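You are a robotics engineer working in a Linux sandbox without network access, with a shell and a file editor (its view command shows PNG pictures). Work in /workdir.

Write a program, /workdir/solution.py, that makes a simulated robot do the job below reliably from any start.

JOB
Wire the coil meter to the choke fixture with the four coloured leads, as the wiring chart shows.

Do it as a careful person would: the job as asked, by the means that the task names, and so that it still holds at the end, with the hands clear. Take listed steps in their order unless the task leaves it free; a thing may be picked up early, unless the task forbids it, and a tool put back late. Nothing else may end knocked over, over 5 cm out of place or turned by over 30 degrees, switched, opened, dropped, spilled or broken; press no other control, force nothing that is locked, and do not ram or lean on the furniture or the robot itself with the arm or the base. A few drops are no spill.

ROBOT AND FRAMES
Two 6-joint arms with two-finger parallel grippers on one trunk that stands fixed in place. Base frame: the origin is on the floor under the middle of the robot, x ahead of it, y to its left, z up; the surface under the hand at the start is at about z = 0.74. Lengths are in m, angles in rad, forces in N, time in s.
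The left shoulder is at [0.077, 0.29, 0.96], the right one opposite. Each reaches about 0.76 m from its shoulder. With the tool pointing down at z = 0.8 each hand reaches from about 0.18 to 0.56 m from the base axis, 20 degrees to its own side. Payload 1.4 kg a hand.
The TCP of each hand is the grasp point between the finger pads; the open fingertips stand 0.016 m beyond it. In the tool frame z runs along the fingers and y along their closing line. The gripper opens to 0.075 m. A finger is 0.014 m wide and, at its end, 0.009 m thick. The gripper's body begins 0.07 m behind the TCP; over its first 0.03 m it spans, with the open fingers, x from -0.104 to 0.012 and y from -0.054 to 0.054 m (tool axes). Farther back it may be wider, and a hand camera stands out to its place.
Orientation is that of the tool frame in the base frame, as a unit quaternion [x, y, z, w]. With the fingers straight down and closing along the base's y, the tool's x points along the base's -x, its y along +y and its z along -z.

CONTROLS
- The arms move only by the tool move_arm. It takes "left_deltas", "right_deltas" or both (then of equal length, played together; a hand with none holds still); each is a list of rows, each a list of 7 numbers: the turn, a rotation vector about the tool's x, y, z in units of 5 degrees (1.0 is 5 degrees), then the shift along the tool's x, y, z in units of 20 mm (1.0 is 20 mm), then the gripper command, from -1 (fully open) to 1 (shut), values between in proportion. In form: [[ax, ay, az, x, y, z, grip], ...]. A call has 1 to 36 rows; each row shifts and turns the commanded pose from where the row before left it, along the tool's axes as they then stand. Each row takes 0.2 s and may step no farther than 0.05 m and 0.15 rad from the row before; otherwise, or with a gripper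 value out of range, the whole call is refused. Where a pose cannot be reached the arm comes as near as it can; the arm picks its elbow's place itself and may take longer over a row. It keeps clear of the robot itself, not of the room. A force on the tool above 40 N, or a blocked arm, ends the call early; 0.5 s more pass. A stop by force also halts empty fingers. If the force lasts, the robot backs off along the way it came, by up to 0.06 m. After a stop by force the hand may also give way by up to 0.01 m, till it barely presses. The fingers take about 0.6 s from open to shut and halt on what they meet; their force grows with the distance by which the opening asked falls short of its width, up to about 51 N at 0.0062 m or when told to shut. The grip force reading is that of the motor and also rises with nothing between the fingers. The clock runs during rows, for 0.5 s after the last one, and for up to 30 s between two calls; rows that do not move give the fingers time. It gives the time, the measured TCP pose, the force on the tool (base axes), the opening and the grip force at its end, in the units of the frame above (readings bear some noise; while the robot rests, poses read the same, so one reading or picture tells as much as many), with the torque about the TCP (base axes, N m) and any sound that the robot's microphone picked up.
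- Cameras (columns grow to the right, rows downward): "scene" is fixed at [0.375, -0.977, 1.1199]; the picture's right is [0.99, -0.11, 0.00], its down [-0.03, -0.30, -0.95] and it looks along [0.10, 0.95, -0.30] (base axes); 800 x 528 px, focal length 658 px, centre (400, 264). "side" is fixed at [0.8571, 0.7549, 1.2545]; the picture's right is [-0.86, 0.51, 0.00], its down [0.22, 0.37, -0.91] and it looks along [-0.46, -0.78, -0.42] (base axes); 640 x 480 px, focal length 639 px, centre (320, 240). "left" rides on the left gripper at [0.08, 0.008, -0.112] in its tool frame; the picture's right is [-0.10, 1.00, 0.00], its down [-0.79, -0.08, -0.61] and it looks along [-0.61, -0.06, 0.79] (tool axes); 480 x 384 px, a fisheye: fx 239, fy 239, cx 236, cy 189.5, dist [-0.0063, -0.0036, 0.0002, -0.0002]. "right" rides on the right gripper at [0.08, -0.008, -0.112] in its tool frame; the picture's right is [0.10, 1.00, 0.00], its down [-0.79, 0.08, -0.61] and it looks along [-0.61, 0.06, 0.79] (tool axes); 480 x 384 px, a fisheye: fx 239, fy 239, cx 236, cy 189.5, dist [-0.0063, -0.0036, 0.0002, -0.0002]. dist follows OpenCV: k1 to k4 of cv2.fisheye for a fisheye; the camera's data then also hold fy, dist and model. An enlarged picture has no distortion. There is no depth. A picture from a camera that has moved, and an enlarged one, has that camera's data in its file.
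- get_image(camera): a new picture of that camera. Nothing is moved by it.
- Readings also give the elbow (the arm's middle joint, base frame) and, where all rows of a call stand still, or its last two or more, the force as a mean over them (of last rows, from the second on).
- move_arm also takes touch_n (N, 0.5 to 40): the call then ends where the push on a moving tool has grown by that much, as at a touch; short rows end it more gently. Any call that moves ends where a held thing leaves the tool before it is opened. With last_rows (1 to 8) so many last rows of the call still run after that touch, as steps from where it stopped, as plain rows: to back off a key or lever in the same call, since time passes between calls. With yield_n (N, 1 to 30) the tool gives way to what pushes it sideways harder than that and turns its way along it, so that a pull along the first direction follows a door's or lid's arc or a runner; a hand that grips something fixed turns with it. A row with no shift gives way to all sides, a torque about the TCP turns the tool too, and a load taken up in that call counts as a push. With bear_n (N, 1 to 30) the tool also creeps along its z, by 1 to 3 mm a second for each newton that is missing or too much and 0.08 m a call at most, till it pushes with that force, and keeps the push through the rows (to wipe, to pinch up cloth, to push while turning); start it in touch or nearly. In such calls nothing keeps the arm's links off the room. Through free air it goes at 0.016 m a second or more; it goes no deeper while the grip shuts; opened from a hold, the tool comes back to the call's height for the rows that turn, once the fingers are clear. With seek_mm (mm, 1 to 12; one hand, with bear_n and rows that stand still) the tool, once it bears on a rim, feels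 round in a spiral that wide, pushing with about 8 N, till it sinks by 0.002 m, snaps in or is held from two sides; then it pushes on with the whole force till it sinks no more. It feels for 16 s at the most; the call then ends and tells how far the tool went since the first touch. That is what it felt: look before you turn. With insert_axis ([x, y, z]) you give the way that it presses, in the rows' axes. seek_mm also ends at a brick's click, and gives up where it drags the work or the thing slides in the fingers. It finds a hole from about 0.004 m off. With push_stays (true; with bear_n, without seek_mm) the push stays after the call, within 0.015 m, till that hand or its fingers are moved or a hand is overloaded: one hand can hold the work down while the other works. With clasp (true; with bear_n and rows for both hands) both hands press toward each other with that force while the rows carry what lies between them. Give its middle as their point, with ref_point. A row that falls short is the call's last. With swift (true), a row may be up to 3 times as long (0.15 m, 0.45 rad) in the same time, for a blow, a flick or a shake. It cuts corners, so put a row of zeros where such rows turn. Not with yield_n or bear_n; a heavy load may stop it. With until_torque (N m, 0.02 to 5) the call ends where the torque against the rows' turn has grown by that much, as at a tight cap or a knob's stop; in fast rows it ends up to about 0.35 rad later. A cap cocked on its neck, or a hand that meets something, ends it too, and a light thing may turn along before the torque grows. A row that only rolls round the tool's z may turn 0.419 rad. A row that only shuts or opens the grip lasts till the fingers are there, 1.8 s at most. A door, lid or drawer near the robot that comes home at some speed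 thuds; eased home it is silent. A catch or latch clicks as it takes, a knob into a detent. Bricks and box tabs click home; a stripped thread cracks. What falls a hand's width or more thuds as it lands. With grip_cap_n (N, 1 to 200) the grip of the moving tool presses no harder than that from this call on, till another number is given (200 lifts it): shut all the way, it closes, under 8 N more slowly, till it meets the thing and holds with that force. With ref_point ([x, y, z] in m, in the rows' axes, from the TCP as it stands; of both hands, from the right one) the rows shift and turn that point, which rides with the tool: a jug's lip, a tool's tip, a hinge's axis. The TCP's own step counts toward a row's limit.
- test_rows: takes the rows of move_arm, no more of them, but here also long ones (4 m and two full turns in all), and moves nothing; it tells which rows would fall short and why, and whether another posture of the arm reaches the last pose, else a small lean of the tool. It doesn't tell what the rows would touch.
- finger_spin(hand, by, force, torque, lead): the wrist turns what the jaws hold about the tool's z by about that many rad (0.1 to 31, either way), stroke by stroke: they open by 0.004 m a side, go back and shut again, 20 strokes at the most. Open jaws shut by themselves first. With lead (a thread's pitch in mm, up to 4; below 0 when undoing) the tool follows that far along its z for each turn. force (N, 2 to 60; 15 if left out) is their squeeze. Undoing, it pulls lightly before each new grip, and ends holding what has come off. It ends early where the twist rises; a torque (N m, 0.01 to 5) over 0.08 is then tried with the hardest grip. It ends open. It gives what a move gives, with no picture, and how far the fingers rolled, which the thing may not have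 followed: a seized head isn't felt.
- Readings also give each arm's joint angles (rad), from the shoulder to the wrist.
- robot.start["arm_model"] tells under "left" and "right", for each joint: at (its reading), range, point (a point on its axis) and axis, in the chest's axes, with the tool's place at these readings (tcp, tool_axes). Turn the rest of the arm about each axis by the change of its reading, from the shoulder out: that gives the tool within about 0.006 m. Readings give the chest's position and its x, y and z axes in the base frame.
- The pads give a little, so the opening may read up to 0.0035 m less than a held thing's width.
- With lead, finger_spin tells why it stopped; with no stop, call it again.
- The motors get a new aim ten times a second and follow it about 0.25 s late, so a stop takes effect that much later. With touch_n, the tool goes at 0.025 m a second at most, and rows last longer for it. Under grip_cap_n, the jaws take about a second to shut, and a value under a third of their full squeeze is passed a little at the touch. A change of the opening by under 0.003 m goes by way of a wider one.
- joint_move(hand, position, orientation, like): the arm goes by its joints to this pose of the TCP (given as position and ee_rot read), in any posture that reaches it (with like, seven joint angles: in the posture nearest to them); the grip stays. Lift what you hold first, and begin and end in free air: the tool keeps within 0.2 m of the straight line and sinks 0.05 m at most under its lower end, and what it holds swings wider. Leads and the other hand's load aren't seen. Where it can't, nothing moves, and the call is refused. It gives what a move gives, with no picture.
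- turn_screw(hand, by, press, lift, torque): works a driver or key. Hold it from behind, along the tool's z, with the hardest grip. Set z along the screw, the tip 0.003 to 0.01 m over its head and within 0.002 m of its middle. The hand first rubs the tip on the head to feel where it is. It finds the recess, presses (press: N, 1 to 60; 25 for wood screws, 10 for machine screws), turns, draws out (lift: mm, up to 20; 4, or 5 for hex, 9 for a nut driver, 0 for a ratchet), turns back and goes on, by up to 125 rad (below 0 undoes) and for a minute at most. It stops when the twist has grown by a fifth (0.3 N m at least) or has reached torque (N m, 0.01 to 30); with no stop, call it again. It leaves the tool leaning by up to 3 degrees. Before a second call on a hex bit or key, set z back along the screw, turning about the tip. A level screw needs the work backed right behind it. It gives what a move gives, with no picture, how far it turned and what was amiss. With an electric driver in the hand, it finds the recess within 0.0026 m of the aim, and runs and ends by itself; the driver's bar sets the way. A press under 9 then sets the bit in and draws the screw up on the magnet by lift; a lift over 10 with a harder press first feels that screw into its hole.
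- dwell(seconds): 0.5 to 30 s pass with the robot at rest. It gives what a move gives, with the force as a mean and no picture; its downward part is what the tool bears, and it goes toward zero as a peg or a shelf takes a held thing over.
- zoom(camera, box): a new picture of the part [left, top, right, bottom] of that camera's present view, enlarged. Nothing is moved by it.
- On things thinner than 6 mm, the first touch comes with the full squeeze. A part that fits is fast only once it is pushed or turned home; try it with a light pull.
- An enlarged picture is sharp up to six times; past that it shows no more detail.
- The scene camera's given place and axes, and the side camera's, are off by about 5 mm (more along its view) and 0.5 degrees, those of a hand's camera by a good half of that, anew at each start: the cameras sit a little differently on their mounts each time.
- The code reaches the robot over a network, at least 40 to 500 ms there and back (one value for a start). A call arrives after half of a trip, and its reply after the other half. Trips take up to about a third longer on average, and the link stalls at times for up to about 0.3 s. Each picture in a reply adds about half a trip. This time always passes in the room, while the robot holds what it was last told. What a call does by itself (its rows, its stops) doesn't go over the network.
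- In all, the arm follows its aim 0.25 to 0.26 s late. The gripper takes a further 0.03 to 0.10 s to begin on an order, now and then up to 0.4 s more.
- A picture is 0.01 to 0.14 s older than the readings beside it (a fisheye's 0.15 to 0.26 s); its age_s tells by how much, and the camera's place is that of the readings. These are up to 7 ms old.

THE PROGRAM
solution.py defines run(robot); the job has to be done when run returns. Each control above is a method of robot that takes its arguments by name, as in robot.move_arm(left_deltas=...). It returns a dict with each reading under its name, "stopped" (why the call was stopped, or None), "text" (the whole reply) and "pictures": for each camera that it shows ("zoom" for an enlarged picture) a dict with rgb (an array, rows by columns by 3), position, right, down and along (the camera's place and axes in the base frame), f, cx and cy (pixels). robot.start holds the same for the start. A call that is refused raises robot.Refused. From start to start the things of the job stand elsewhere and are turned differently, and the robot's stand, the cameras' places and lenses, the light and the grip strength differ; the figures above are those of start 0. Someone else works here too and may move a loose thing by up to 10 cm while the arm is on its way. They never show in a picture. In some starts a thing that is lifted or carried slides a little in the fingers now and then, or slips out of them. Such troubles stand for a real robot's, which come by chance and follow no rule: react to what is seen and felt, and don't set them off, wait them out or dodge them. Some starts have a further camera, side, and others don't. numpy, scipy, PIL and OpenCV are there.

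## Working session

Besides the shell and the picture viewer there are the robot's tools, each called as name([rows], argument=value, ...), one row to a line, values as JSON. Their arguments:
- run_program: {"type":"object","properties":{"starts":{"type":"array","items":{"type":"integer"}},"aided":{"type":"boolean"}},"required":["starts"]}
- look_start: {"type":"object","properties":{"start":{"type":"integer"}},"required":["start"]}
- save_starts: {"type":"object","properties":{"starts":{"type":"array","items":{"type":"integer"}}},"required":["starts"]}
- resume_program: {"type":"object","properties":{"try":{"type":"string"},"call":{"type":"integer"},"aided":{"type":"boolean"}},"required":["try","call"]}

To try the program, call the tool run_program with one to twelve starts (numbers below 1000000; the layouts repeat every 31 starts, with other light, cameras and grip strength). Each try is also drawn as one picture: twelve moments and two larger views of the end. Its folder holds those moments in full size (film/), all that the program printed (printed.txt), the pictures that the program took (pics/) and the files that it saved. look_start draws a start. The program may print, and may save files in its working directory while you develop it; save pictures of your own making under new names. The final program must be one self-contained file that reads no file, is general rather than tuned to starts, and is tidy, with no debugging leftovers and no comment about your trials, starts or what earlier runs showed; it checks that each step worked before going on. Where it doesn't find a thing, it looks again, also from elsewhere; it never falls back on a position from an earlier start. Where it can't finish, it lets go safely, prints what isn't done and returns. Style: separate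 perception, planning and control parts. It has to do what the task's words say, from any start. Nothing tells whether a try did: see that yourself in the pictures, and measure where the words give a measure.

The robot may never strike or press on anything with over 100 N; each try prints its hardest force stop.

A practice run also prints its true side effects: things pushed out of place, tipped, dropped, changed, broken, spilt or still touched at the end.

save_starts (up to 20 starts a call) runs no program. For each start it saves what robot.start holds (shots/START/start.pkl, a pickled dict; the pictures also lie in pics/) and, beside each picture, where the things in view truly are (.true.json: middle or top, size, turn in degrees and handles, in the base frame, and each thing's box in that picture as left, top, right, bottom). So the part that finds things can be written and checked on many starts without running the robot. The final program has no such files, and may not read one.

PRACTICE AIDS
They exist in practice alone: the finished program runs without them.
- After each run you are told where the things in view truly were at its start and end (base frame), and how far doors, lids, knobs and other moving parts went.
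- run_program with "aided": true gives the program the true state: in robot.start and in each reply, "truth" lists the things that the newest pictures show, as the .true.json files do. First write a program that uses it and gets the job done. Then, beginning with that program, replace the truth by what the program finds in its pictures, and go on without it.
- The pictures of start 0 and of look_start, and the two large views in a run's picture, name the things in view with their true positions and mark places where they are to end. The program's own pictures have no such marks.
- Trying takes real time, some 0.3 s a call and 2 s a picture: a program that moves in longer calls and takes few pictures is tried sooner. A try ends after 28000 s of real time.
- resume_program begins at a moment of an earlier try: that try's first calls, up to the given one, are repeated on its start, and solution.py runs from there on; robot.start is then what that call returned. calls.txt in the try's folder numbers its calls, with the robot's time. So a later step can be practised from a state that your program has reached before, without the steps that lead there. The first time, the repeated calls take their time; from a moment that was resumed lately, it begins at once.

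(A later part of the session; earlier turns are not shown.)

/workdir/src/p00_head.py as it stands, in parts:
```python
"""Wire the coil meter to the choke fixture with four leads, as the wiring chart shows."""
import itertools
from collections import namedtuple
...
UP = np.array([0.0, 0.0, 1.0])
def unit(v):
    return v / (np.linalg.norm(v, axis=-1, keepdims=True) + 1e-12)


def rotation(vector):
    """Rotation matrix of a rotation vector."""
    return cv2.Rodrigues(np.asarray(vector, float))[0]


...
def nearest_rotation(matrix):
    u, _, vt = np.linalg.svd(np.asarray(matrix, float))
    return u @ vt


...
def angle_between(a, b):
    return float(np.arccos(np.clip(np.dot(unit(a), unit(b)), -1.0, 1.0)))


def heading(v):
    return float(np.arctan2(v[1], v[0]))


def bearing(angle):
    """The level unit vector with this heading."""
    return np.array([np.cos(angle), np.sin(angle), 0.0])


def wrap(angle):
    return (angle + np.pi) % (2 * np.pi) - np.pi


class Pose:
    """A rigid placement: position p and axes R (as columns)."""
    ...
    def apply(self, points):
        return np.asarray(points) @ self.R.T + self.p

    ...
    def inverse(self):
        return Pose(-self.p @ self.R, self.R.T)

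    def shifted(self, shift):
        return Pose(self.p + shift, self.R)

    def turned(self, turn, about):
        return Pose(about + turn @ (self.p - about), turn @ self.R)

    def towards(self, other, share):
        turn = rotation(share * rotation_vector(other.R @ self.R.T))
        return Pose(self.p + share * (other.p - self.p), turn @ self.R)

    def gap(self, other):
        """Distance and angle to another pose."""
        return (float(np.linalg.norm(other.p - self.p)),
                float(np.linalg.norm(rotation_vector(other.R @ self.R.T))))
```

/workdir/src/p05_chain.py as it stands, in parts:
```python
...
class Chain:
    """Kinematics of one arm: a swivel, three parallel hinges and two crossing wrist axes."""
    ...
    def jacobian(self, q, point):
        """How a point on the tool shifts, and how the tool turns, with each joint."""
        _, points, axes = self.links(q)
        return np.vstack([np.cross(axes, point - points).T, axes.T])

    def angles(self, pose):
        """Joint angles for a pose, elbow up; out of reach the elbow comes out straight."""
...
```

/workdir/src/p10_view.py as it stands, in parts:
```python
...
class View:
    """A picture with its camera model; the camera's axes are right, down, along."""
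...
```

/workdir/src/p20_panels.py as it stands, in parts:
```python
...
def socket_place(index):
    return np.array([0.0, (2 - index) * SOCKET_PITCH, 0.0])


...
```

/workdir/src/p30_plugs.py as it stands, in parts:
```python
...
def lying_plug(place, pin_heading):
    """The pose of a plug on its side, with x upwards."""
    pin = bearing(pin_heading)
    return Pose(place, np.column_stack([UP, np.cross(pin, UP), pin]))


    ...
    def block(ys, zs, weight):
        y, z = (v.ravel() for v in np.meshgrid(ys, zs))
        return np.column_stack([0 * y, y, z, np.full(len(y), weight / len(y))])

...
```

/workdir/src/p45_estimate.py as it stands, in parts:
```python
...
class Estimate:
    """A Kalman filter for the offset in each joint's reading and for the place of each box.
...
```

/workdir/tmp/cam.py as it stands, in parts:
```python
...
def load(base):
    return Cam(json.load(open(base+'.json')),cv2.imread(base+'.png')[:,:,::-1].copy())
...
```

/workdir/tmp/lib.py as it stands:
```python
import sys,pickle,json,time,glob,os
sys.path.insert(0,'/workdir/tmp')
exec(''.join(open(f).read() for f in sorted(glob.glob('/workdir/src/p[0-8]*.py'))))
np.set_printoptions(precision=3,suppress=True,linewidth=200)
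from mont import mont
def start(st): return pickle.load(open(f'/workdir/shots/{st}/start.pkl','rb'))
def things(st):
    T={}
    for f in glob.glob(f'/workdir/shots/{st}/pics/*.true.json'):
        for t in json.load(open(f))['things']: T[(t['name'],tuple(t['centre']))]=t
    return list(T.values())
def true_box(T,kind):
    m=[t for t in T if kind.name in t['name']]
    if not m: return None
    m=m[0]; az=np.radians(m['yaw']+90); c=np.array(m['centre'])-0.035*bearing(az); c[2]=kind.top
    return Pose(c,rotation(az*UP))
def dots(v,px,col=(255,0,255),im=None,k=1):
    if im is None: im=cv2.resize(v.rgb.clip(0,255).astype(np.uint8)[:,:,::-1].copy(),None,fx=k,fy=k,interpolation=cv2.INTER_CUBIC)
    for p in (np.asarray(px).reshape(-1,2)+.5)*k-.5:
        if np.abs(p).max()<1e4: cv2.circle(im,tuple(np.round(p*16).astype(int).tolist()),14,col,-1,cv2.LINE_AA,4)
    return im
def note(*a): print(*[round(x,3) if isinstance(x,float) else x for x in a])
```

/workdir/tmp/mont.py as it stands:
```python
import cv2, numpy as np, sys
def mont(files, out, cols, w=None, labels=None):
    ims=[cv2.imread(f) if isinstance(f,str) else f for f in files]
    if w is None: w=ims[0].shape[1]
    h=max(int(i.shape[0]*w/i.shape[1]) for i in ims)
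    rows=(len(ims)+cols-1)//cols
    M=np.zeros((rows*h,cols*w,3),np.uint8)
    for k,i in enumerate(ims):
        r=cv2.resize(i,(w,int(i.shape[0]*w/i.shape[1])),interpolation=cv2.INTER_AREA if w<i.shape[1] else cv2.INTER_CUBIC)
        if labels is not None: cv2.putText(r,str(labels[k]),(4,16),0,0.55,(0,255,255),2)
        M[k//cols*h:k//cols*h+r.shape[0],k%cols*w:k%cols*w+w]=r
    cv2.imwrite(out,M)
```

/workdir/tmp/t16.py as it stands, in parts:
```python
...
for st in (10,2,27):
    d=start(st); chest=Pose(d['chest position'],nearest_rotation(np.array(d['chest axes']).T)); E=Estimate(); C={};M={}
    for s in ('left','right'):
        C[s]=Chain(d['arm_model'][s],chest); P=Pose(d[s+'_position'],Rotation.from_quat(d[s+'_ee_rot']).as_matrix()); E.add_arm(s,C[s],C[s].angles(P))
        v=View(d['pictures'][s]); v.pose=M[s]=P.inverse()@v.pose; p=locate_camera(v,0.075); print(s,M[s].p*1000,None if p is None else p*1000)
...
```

```bash
cd /workdir/src; cat > p50_room.py <<'E'


# ======================================================================
# Planning: room for the hands
# ======================================================================

FINGERTIP, FINGER_HALF = 0.0148, 0.0065
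Block = namedtuple("Block", "pose low high")


def tool_axes(azimuth, tilt):
    """Fingers down and leaning by tilt towards the azimuth, with the camera behind them."""
    return rotation(azimuth * UP) @ rotation([0, -tilt, 0]) @ np.diag([-1.0, 1.0, -1.0])


@functools.lru_cache(maxsize=16)
def hand_shape(opening):
    """Balls that fill out a hand: x, y, z in the tool frame, and radius."""
    balls = []
    for z in np.linspace(FINGERTIP, -0.054, 9):
        half = np.interp(z, [-0.036, -0.011, FINGERTIP], [0.008, 0.0038, 0.0013])
        rear = np.interp(z, [-0.054, -0.015, FINGERTIP], [-0.095, -0.028, -FINGER_HALF])
        balls += [(x, side * (opening / 2 + half), z, half) for side in (-1, 1)
                  for x in np.linspace(rear + 2 * half, FINGER_HALF, 2 + int(-rear / 0.012))]
    balls += [(x, y, -0.085, 0.022) for x in np.linspace(-0.09, 0, 4)
              for y in np.linspace(-0.04, 0.04, 4)]
    balls += [(-0.044, 0, z, 0.04) for z in (-0.12, -0.15, -0.18)]
    balls += [(x, 0, -0.134, 0.016) for x in (0.02, 0.045, 0.07)] + [(0.096, 0, -0.131, 0.024)]
    return np.array(balls)


class Room:
    """What the hands have to keep clear of: trunk, bench, boxes, plugs and the bench's back."""

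    TRUNK = Block(Pose(np.zeros(3)), (-1, -0.42, 0), (0.14, 0.42, 0.89))
    TABLE = Block(Pose(np.zeros(3)), (-1, -2, 0), (2, 2, BENCH - 0.006))
    UNEXPLORED = Block(Pose(np.zeros(3)), (0.3, -2, 0), (2, 2, BENCH + 0.11))

    def __init__(self, boxes, standing=(), lying=()):
        self.boxes = [Block(pose, low, high) for kind, pose in boxes.items() for low, high in
                      (((BOX_FRONT, -BOX_HALF, BENCH - kind.top), (BOX_BACK, BOX_HALF, 0)),
                       *kind.parts)]
        back = boxes[METER].p[0] + BOX_BACK + 0.025 if METER in boxes else 0.55
        self.back = Block(Pose([back, 0, BENCH], rotation([0, 0.45, 0])), (0, -2, -1), (1, 2, 1))
        r = PLUG_RADIUS
        self.standing = [Block(pose, (-r, -r, -PLUG_LENGTH - 0.015), (r, r, 0)) for pose in standing]
        self.lying = [Block(pose, (-r, -r, -PLUG_LENGTH), (r, r, 0)) for pose in lying]
        self.blocks = [self.TRUNK, self.TABLE, self.back, *self.boxes, *self.standing]
        if len(boxes) < len(KINDS):
            self.blocks.append(self.UNEXPLORED)

    @staticmethod
    def distances(points, blocks):
        """From each point to the nearest block; negative inside one."""
        nearest = np.full(len(points), np.inf)
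        for pose, low, high in blocks:
            local = pose.local(points)
            out = np.maximum(low - local, local - high)
            nearest = np.minimum(nearest, np.linalg.norm(np.maximum(out, 0), axis=1)
                                 + np.minimum(out.max(axis=1), 0))
        return nearest

    def clearance(self, tool, opening, blocks=None):
        """How far a hand is from touching anything."""
        balls = hand_shape(round(opening, 3))
        return float(np.min(self.distances(tool.apply(balls[:, :3]), blocks or self.blocks)
                            - balls[:, 3]))

    def in_sight(self, eye, point):
        line = np.linspace(point, eye, 80)
        return self.distances(line, [self.TRUNK, self.back, *self.boxes, *self.standing]).min() > 0


class Arm:
    """An arm as the planner sees it, in true joint angles."""

    ELBOW = (0.5, 2.95)

    def __init__(self, side, chain, estimate):
        self.side, self.chain, self.estimate = side, chain, estimate

    @property
    def offsets(self):
        return self.estimate.offsets(self.side)

    def limits(self, margin):
        low = self.chain.limits[:, 0] + np.maximum(self.offsets, 0)
        high = self.chain.limits[:, 1] + np.minimum(self.offsets, 0)
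        low[2], high[2] = self.ELBOW
        return low + margin, high - margin

    def nearest(self, pose, margin=0.03):
        return np.clip(self.chain.angles(pose), *self.limits(margin))

    def reaches(self, pose, margin=0.05):
        q, (low, high) = self.chain.angles(pose), self.limits(margin)
        return bool(np.all((low <= q) & (q <= high)))

    def outward(self, point):
        """The heading from the shoulder to a point."""
        return heading(point - self.chain.points[0])

    def line(self, start, goal):
        """Joint angles along the straight way between two poses."""
        distance, angle = start.gap(goal)
        count = 1 + int(max(distance / 0.03, angle / 0.12))
        return [self.nearest(start.towards(goal, (k + 1) / count)) for k in range(count)]

    def raised(self, pose, opening, floor):
        """Joint angles above a pose with all of the hand over a floor, and leaning less."""
        balls = hand_shape(round(opening, 3))
        lean, q = pose.R[:, 2], self.nearest(pose)
        tilt = angle_between(lean, -UP)
        eased = pose.turned(rotation(unit(np.cross(lean, -UP)) * max(tilt - 0.6, 0)), pose.p)
        for _ in range(4):
            short = floor - np.min(self.chain.pose(q).apply(balls[:, :3])[:, 2] - balls[:, 3])
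            if short > 0.004:
                eased = eased.shifted(short * UP)
                q = self.nearest(eased)
        return q

    def route(self, room, start, goal, opening, lowest):
        """Joint angles that lead over everything, and at least as high as lowest, to the goal."""
        best, widest = None, -np.inf
        for floor in np.arange(lowest, BENCH + 0.24, 0.03):
            up, down = (self.raised(pose, opening, floor) for pose in (start, goal))
            count = 2 + int(np.abs(down - up).max() / 0.08)
            margin = min(room.clearance(self.chain.pose(q), opening)
                         for q in np.linspace(up, down, count))
            if margin > widest:
                best, widest = (up, down), margin
            if margin > 0.03:
                break
        up, down = best
        return [*self.line(start, self.chain.pose(up)), down, *self.line(self.chain.pose(down), goal)]

    def viewpoint(self, room, target, distance, tilts=(10, 20, 30, 0, 40), swing=0.0):
        """A pose from which the hand's camera sees a target clear of the fingers."""
        sight, camera = unit(np.array([-0.3, 0, 0.95])), np.array([0.08, 0, -0.112])
        for back in (0, -0.04, 0.04, 0.08):
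            for tilt in np.radians(tilts):
                for share in (0.5, 0, 1):
                    axes = tool_axes(share * self.outward(target) + swing, tilt)
                    pose = Pose(target - axes @ (camera + (distance + back) * sight), axes)
                    if self.reaches(pose) and room.clearance(pose, 0.075) > 0.03:
                        return pose
        return None
E
cat > p55_grips.py <<'E'


# ======================================================================
# Planning: taking, turning over and plugging in
# ======================================================================
# A lying plug is taken with the fingers leaning towards its pin, so that a quarter turn of the
# wrist stands it upright. That grip pushes it in until it stands by itself; a steeper grip then
# presses it home. A plug that cannot be taken that way is first laid down where it can.

TAKING_TILT = np.radians(-32)
GRIP_PLACE = 0.014
FIRST_STOP = 0.004
STAND_FORCE, HOME_FORCE = 5.5, 18.0
PASSING_OPENING = 0.026
JOINT_STIFFNESS = np.array([80.0, 80.0, 80.0, 10.0, 10.0, 10.0])

Grip = namedtuple("Grip", "tilt reversed")
PLUGGING_GRIP = Grip(TAKING_TILT, False)
MOVING_GRIPS = [Grip(np.radians(tilt), reverse) for reverse in (False, True)
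                for tilt in (0, 12, -12, 24, 34)]
Pick = namedtuple("Pick", "arm plug grip spot")


def grip_pose(plug, grip, lift=0.001):
    """The tool's pose on a lying plug, with the fingertips by lift above what it lies on."""
    axes = tool_axes(heading(plug.R[:, 2]) + (0 if grip.reversed else np.pi), grip.tilt)
    tip = plug.apply([0, 0, -GRIP_PLACE]) + UP * (lift - PLUG_RADIUS + FINGER_HALF * abs(np.sin(grip.tilt)))
    return Pose(tip - FINGERTIP * axes[:, 2], axes)


def upright_plug(socket, azimuth, gap):
    """The pose of a plug whose body is by gap over a socket, as seen along the azimuth."""
    back = -bearing(azimuth)
    return Pose(socket + gap * UP, np.column_stack([back, np.cross(-UP, back), -UP]))


def loaded(arm, q, point, force):
    """How much farther the soft joints have to be sent to push with a force at a point."""
    return arm.chain.jacobian(q, point)[:3].T @ force / JOINT_STIFFNESS


def can_press(arm, room, tool, socket, force):
    """Whether the arm reaches a pose, and the farther pose that makes it push, with room to spare."""
    if not arm.reaches(tool) or room.clearance(tool, PASSING_OPENING) < 0.002:
        return False
    q = arm.chain.angles(tool)
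    farther = arm.chain.pose(q + loaded(arm, q, socket, -force * UP))
    return arm.reaches(farther, 0.02) and room.clearance(farther, 0.013, [Room.TRUNK]) > 0.008


def homing_pose(arm, room, socket, azimuth):
    """The steepest grip on a standing plug that can press it home."""
    for tilt in np.radians([20, 26, 32, 38, 44]):
        axes = tool_axes(azimuth, tilt)
        tool = Pose(socket + (FIRST_STOP + GRIP_PLACE) * UP - FINGERTIP * axes[:, 2], axes)
        if can_press(arm, room, tool, socket, HOME_FORCE):
            return tool
    return None


def plugging_azimuth(arm, room, box, socket, held=None):
    """The direction from which an arm best brings a plug to a socket; None if it cannot."""
    lying = lying_plug(np.zeros(3), np.pi)
    held = held or grip_pose(lying, PLUGGING_GRIP).inverse() @ lying
    square, outward = heading(box.R[:, 0]), arm.outward(socket)
    for azimuth in sorted(square + np.radians(np.arange(-50, 51, 5)),
                          key=lambda a: (a - square) ** 2 + 0.6 * (a - outward) ** 2):
        tool = upright_plug(socket, azimuth, FIRST_STOP) @ held.inverse()
        if (can_press(arm, room, tool, socket, STAND_FORCE)
                and arm.reaches(tool.shifted(0.04 * UP)) and homing_pose(arm, room, socket, azimuth)):
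            return azimuth
    return None


def can_take(arm, room, plug, grip, slack=0.0):
    tool = grip_pose(plug, grip, 0.005)
    return (all(arm.reaches(tool.shifted(up * UP), 0.03 + 5 * slack) for up in (0, 0.02))
            and room.clearance(tool, 0.03, [room.TRUNK, room.back, *room.boxes, *room.standing])
            > 0.003 + slack)


def laying_spots(room, plug, socket, mate, bench):
    """Free places on the bench for a plug, those that call for the least change first."""
    others = [block for block in room.lying if block.pose is not plug]
    spots = []
    for x, y in itertools.product(np.arange(bench.front + 0.035, 0.46, 0.015),
                                  np.arange(bench.right, bench.left, 0.03)):
        place = np.array([x, y, BENCH + PLUG_RADIUS])
        if mate is None or np.linalg.norm(place - mate) < 0.36:
            cost = np.linalg.norm(place - plug.p) + 0.4 * np.linalg.norm(place - socket)
            spots += [(cost + 0.05 * abs(turn) + 0.07 * abs(wrap(np.pi + turn - heading(plug.R[:, 2]))),
                       place, turn) for turn in np.radians(np.arange(-75, 76, 15))]
    for _, place, turn in sorted(spots, key=lambda spot: spot[0]):
        spot = lying_plug(place, np.pi + turn)
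        if room.distances(spot.apply([[0, 0, 0.01], [0, 0, -0.03]]), others + room.boxes).min() > 0.03:
            yield spot


def plan_pick(arms, room, plugs, box, socket, mate, bench):
    """Which arm takes which plug and how, and where it lays the plug if it cannot plug it in."""
    pluggers = [arm for arm in arms if plugging_azimuth(arm, room, box, socket) is not None]
    plugs = sorted(plugs, key=lambda plug: np.linalg.norm(plug.p - socket))
    for plug, arm in itertools.product(plugs, pluggers):
        if plug.p[2] < BENCH + 0.02 and can_take(arm, room, plug, PLUGGING_GRIP):
            return Pick(arm, plug, PLUGGING_GRIP, None)
    for plug in plugs:
        holds = [(arm, grip) for grip in MOVING_GRIPS for arm in arms if can_take(arm, room, plug, grip)]
        for spot in laying_spots(room, plug, socket, mate, bench) if holds and pluggers else ():
            if any(can_take(arm, room, spot, PLUGGING_GRIP, 0.015) for arm in pluggers):
                for arm, grip in holds:
                    if can_take(arm, room, spot, grip, 0.005):
                        return Pick(arm, plug, grip, spot)
    return None
E
sed -i 's/^import itertools/import functools\nimport itertools/' p00_head.py
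cd ../tmp; cat > t17.py <<'E'
from lib import *
Bench=namedtuple('Bench','front right left')
W={'red':(0,1),'yellow':(1,0),'blue':(3,3),'green':(4,4)}
D4=float(sys.argv[1]) if len(sys.argv)>1 else -0.08
nrel=0
for st in range(31):
    d=start(st); T=things(st); chest=Pose(d['chest position'],nearest_rotation(np.array(d['chest axes']).T)); E=Estimate(); E.state[[3,9]]=D4
    arms=[Arm(s,Chain(d['arm_model'][s],chest),E) for s in ('left','right')]
    boxes={k:true_box(T,k) for k in KINDS}; m=boxes[METER].p; bench=Bench(m[0]-.215,m[1]-.55,m[1]+.4)
    L={c:[] for c in COLOURS}
    for t in T:
        if 'plug' in t['name']:
            h=np.radians(t['yaw']-90); p=np.array(t['centre'])+0.012*bearing(h); p[2]=BENCH+PLUG_RADIUS; L[t['name'].split()[0]].append(lying_plug(p,h))
    standing=[]; s=f'{st:2d} '; t0=time.time(); tm=0
    for c in ('green','red','yellow','blue'):
        mate=None
        for k in (KINDS if c in('yellow','blue') else KINDS[::-1]):
            sock=boxes[k].apply(socket_place(W[c][KINDS.index(k)]))
            room=Room(boxes,standing,[p for v in L.values() for p in v]); t=time.time()
            pk=plan_pick(arms,room,L[c],boxes[k],sock,mate,bench); tm=max(tm,time.time()-t)
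            az=[plugging_azimuth(a,room,boxes[k],sock) for a in arms]
            s+=f'|{c[0]}{k.name[0]} '+'/'.join('-' if a is None else f'{np.degrees(a-heading(boxes[k].R[:,0])):.0f}' for a in az)
            if pk is None: s+=' NONE '
            else:
                s+=' '+pk.arm.side[0].upper()
                if pk.spot: nrel+=1; s+=f'{np.degrees(pk.grip.tilt):.0f}>{np.linalg.norm(pk.spot.p-pk.plug.p)*100:.0f},{np.degrees(wrap(heading(pk.spot.R[:,2])-heading(pk.plug.R[:,2]))):.0f}'
                L[c].remove(pk.plug)
            standing.append(upright_plug(sock,0,0)); mate=sock
    print(s,f'{tm:.1f}s')
print(nrel)
E
python t17.py
```

```text
 0 |gf -20/10 R|gm -15/15 R|rf -15/15 R0>10,-1|rm -10/20 R0>8,-1|ym -10/15 L|yf -15/15 L|bm -15/15 L0>2,48|bf -15/10 L0>0,18 0.3s
 1 |gf -20/5 R|gm -15/15 R|rf -15/15 R0>6,-28|rm -10/20 R0>5,-13|ym -10/15 L0>6,-4|yf -15/15 L0>7,-4|bm -15/15 L12>3,60|bf -20/10 L0>9,30 0.3s
 2 |gf -20/25 R|gm -10/20 R|rf -20/15 R0>10,-10|rm -5/20 L0>22,80|ym -5/20 L|yf -15/15 L|bm -10/20 L|bf -20/20 L0>1,13 2.5s
 3 |gf -20/5 R|gm -10/15 R|rf -20/10 R|rm -5/25 R|ym -5/15 L0>4,-11|yf -15/10 L0>5,-11|bm -10/15 L0>4,67|bf -20/5 L0>9,37 0.3s
 4 |gf -10/15 R0>2,10|gm -15/15 R0>5,10|rf -5/20 R|rm -10/15 R0>1,-38|ym -10/15 L|yf -5/20 L|bm -10/15 L12>3,54|bf -10/15 L0>2,24 0.2s
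 5 |gf -15/10 R|gm -10/15 R|rf -10/15 R0>1,-30|rm -5/25 R0>1,-15|ym -5/15 L|yf -10/15 L|bm -10/15 L0>2,55|bf -15/15 L0>2,10 0.2s
 6 |gf -/5 R0>4,18|gm -10/15 R0>5,3|rf -15/10 R0>1,44|rm -5/25 R0>10,-16|ym -5/15 L0>10,-1|yf -10/10 L0>2,-36|bm -10/15 L|bf -20/5 L0>1,10 0.4s
 7 |gf -10/20 R|gm -10/15 R|rf -5/25 R0>6,-31|rm -5/25 R0>8,-16|ym -5/15 L|yf -5/25 L0>2,-1|bm -10/15 L12>6,52|bf -5/20 L12>1,52 0.4s
 8 |gf -/5 R0>4,28|gm -15/15 R0>6,24|rf -15/10 R0>1,-15|rm -10/15 R0>3,-1|ym -10/15 L0>5,27|yf -10/10 L0>4,27|bm -10/15 L|bf -25/10 L 0.3s
 9 |gf -25/5 R0>6,5|gm -15/10 R0>8,5|rf -15/15 R0>2,-58|rm -10/15 R0>1,-44|ym -10/15 L|yf -10/15 L|bm -15/15 L|bf -15/10 L 0.3s
10 |gf -20/5 R|gm -15/15 R|rf -15/10 R|rm -10/20 R|ym -10/20 L|yf 0/15 L|bm -15/15 L-12>2,38|bf -15/10 L-12>1,23 0.2s
11 |gf -20/10 R|gm -10/20 R|rf -15/15 R0>8,-10|rm 0/- L0>6,80|ym -5/30 L0>3,-3|yf -15/15 L0>3,-6|bm -5/20 L|bf -15/10 L 1.8s
12 |gf -15/10 R0>5,35|gm -15/15 R0>5,35|rf -15/15 R|rm -10/20 R|ym -10/15 L0>8,12|yf -10/15 L0>7,-3|bm -15/15 L0>9,-5|bf -15/10 L0>2,10 0.5s
13 |gf -/0 R0>10,7|gm -15/10 R0>2,36|rf -20/5 R0>10,4|rm -10/15 R0>11,1|ym -10/15 L0>7,4|yf -20/10 L0>5,-11|bm -15/15 R0>3,51|bf -25/5 L0>2,21 0.6s
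14 |gf -15/5 R|gm -10/15 R|rf -15/10 R|rm -5/20 R|ym -10/20 L0>13,-18|yf -10/10 L0>3,-48|bm -10/15 L12>8,33|bf -15/10 L12>5,33 0.7s
15 |gf -15/10 R|gm -10/15 R|rf -10/15 R|rm -5/20 R0>2,-15|ym -10/20 L|yf -10/15 L|bm -10/15 L0>1,-53|bf -15/10 L0>2,52 0.5s
16 |gf -15/10 R0>4,-2|gm -10/15 R0>2,28|rf -15/15 R|rm -5/40 R|ym -5/20 L0>6,-32|yf -15/15 L0>1,-47|bm -10/20 L12>6,41|bf -15/10 L12>1,42 0.7s
17 |gf -/0 R0>5,28|gm -15/10 R0>4,28|rf -20/5 R0>13,-6|rm -10/15 R0>14,-6|ym -10/15 L0>8,37|yf -20/10 L0>15,7|bm -15/10 L12>8,37|bf -/0 L12>9,-68 1.0s
18 |gf -15/10 R|gm -15/15 R|rf -15/15 R|rm -10/20 R|ym -10/15 L|yf -10/15 L|bm -15/15 L12>7,30|bf -15/10 L0>7,0 0.3s
19 |gf -10/15 R0>7,23|gm -5/25 R12>10,23|rf -5/20 R0>3,-50|rm 0/- R0>13,85|ym 0/- L0>2,-38|yf -5/20 L0>2,-38|bm -5/- L12>5,-49|bf -10/15 L12>6,86 0.8s
20 |gf -20/-5 R|gm -15/15 R|rf -20/10 R0>4,-53|rm -10/20 R0>2,-38|ym -10/15 L0>5,-6|yf -15/15 L0>4,-6|bm -15/15 L0>8,13|bf -20/10 L0>1,28 0.4s
21 |gf -20/10 R|gm -10/20 R|rf -15/15 R|rm -5/20 R0>2,-24|ym -5/20 L0>5,-18|yf -15/20 L0>6,-3|bm -10/20 L|bf -15/15 L12>2,28 0.4s
22 |gf -20/15 R|gm -10/20 R|rf -15/20 R0>2,-33|rm 0/- R0>28,42|ym -5/30 L|yf -15/20 L|bm -5/20 L|bf -15/15 L0>1,29 2.3s
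23 |gf -20/5 R0>3,9|gm -5/15 R0>6,9|rf -15/10 R|rm 0/- R0>7,97|ym 0/- L0>3,-13|yf -15/10 L0>1,-28|bm -5/20 L0>2,60|bf -15/10 L0>3,30 1.0s
24 |gf -10/15 R0>3,-4|gm -5/15 R0>1,-49|rf -10/15 L0>2,54|rm 0/- L0>1,54|ym 0/- L0>3,-6|yf -5/20 L0>6,-6|bm -5/20 L0>2,59|bf -10/15 L0>1,29 0.2s
25 |gf -10/15 R|gm -10/15 R0>3,4|rf -10/20 R|rm -5/25 R0>2,-18|ym -5/15 L|yf -5/20 L|bm -10/15 L|bf -10/15 L0>3,12 0.1s
26 |gf -/5 R0>7,39|gm -15/15 R0>4,44|rf -15/10 R0>7,-3|rm -10/15 R0>8,-2|ym -10/15 L|yf -10/10 L0>3,-0|bm -10/15 L12>5,52|bf -/10 L0>29,-38 0.9s
27 |gf -20/5 R|gm -10/15 R|rf -15/10 R|rm -5/40 R0>1,-15|ym -5/20 L|yf -15/15 L|bm -10/20 L0>8,3|bf -20/10 L0>7,-12 0.1s
28 |gf -15/15 R|gm -10/20 R|rf -10/15 R|rm 0/- R0>9,92|ym -5/- L0>5,-49|yf -10/15 L0>4,-48|bm -5/20 L0>5,45|bf -15/15 L0>2,30 1.0s
29 |gf -25/5 R0>9,23|gm -10/15 R0>8,23|rf -15/10 R0>10,-29|rm -5/25 R0>2,-44|ym -5/15 L|yf -15/10 L0>1,-13|bm -10/15 L0>8,35|bf -20/5 L0>6,35 0.4s
30 |gf -15/10 R|gm -10/15 R|rf -10/15 R0>6,-13|rm -5/20 R0>7,-5|ym -10/20 L|yf -10/15 L0>3,-2|bm -10/15 L0>0,-38|bf -15/15 L0>0,52 0.3s
157
```

```bash
cd /workdir/tmp; python - <<'E'
from lib import *
L=pickle.load(open('/workdir/runs/005_start10/log.pkl','rb'))
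for tag,side,p,R,q,w,r in L[:6]:
    d=list(r['pictures'].values())[0]; v=View(d); M=Pose(p,R).inverse()@v.pose
    print(tag,list(r['pictures']),M.p*1000,M.R[:,2],d['f'],d['cx'],d['cy'],v.size)
print(r['text'][:600]); print(start(0)['text'][:1500]); print({k:v for k,v in start(0)['pictures']['left'].items() if k!='rgb'}); print(start(0)['left_ee_rot'],start(0)['left_position'])
E
grep -h TEXT /workdir/runs/0*/log.txt /workdir/runs/0*/printed.txt | cut -c1-420 | sort | uniq | awk 'NR%3==0' | head -14
```

```text
    TEXT ["left joints allow a turn about the tool's z of: [2.443, -1.745]", "stopped in row 3 (left hand): the force on the tool changed by as much as was asked; the commanded pose now lies on the row's line, as far along as the tool got"]Traceback (most recent call last):
  File "<stdin>", line 4, in <module>
  File "<string>", line 77, in inverse
ValueError: matmul: Input operand 0 does not have enough dimensions (has 0, gufunc core with signature (n?,k),(k,m?)->(n?,m?) requires 1)
```

```bash
cd /workdir/tmp; python - <<'E'
from lib import *
L=pickle.load(open('/workdir/runs/005_start10/log.pkl','rb'))
for tag,side,p,R,q,w,r in L[:6]:
    if tag=='fixed': continue
    d=list(r['pictures'].values())[0]; v=View(d); M=Pose(p,R).inverse()@v.pose
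    print(tag,list(r['pictures']),M.p*1000,M.R[:,2],d['f'],d['cx'],d['cy'],v.size)
print(start(0)['text'][:900]); print({k:v for k,v in start(0)['pictures']['left'].items() if k!='rgb'}); print(start(0)['left_ee_rot'],start(0)['left_position'])
E
grep -h "TEXT\|reach\|short" /workdir/runs/0*/log.txt /workdir/runs/0*/printed.txt | cut -c1-520 | sort | uniq | head -12
```

```text
coil meter ['left'] [  81.324    7.613 -110.685] [-0.609 -0.062  0.791] 239.0 236.0 189.5 [480 384]
coil meter ['zoom'] [  81.324    7.513 -110.685] [-0.609 -0.062  0.791] 350.6 227.6 292.3 [480 480]
coil meter ['left'] [  81.314    8.13  -111.349] [-0.607 -0.06   0.792] 239.0 236.0 189.5 [480 384]
coil meter ['zoom'] [  81.285    8.226 -111.349] [-0.607 -0.06   0.792] 320.9 269.8 353.9 [480 480]
clock: 0.0
left_position: [0.3095, 0.126, 0.9898]
left_ee_rot: [0.001, 1.0, -0.001, 0.001]
left_force: [0.3, -0.7, -0.5]
left_torque: [0.01, 0.01, 0.02]
left_grip_width: 0.075
left_gripper_force: 0.0
left_joint angles: [0.536, 0.265, 0.0, 1.485, 1.389, 1.571, 0.534]
left_elbow: [0.1348, 0.2553, 1.2117]
right_position: [0.2872, -0.1693, 1.025]
right_ee_rot: [-0.002, 1.0, 0.003, 0.001]
right_force: [0.1, -0.6, 0.4]
right_torque: [-0.02, 0.01, 0.01]
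right_grip_width: 0.075
right_gripper_force: 0.0
right_joint angles: [0.447, 0.12, 0.0, 1.518, 1.499, 1.566, 0.443]
right_elbow: [0.1062, -0.2775, 1.2248]
chest position: [0.0, -0.0001, 0.9599]
chest axes: [[1.0, 0.0004, 0.0], [-0.0004, 1.0, 0.0], [0.0, 0.0, 1.0]]
{'position': array([0.23 , 0.135, 1.1  ]), 'right': array([ 0.1  ,  0.995, -0.001]), 'down': array([ 0.785, -0.078,  0.615]), 'along': array([ 0.612, -0.062, -0.789]), 'f': 239.0, 'cx': 236.0, 'cy': 189.5, 'fy': 239.0, 'dist': array([-0.006, -0.004,  0.   , -0.   ]), 'model': 'fisheye', 'age_s': 0.227}
[0.001, 1.0, -0.001, 0.001] [0.3095, 0.126, 0.9898]
    TEXT ["left joints allow a turn about the tool's z of: [1.92, -2.269]", "stopped in row 6 (left hand): the force on the tool changed by as much as was asked; the commanded pose now lies on the row's line, as far along as the tool got"]
    TEXT ["left joints allow a turn about the tool's z of: [2.094, -2.094]", "stopped in row 5 (left hand): the force on the tool changed by as much as was asked; the commanded pose now lies on the row's line, as far along as the tool got"]
    TEXT ["left joints allow a turn about the tool's z of: [2.443, -1.745]", "stopped in row 3 (left hand): the force on the tool changed by as much as was asked; the commanded pose now lies on the row's line, as far along as the tool got"]
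   keys ['stopped', 'left hand would fall short', 'truth', 'pictures'] {}
left hand would fall short: row 1, 2 (row 1: the arm would meet the robot's body; short by 0.013 m and 0.052 rad; no clear posture reaches the last pose from here; it does with the tool turned by [-0.209, 0.035, -0.157] rad about the base axes)
press 18 cmd [0.304 0.167 0.738] q [ 0.68  0.4   2.72 -0.52  2.    0.46] lag [ 13.  50.  62. 281. -98.   8.] F [ 2.9  1.3 12.3] [0.02, -0.28, 0.0] ["left hand out of reach, approached as far as the arm can: row 2 (row 2: the arm would meet the robot's body; short by 0.007 m and 0.017 rad)"]
press 20 cmd [0.294 0.173 0.732] q [ 0.69  0.41  2.72 -0.48  1.99  0.46] lag [  14.   58.   68.  312. -110.    9.] F [ 2.1  1.2 12.8] [0.01, -0.3, 0.05] ["left hand out of reach, approached as far as the arm can: row 1 (row 1: the arm would meet the robot's body; short by 0.007 m and 0.017 rad)"]
press 24 cmd [0.273 0.184 0.722] q [ 0.69  0.43  2.74 -0.42  1.96  0.46] lag [  16.   75.   80.  376. -134.    9.] F [ 2.5  0.  13.2] [0.02, -0.27, 0.01] ["left hand out of reach, approached as far as the arm can: row 1 (row 1: the arm would meet the robot's body; short by 0.013 m and 0.052 rad)"]
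test left hand would fall short: row 1 (row 1: joint 4 at its end (1 is at the shoulder); short by 0.29 m and 0.0 rad; no clear posture reaches the last pose from here)
```

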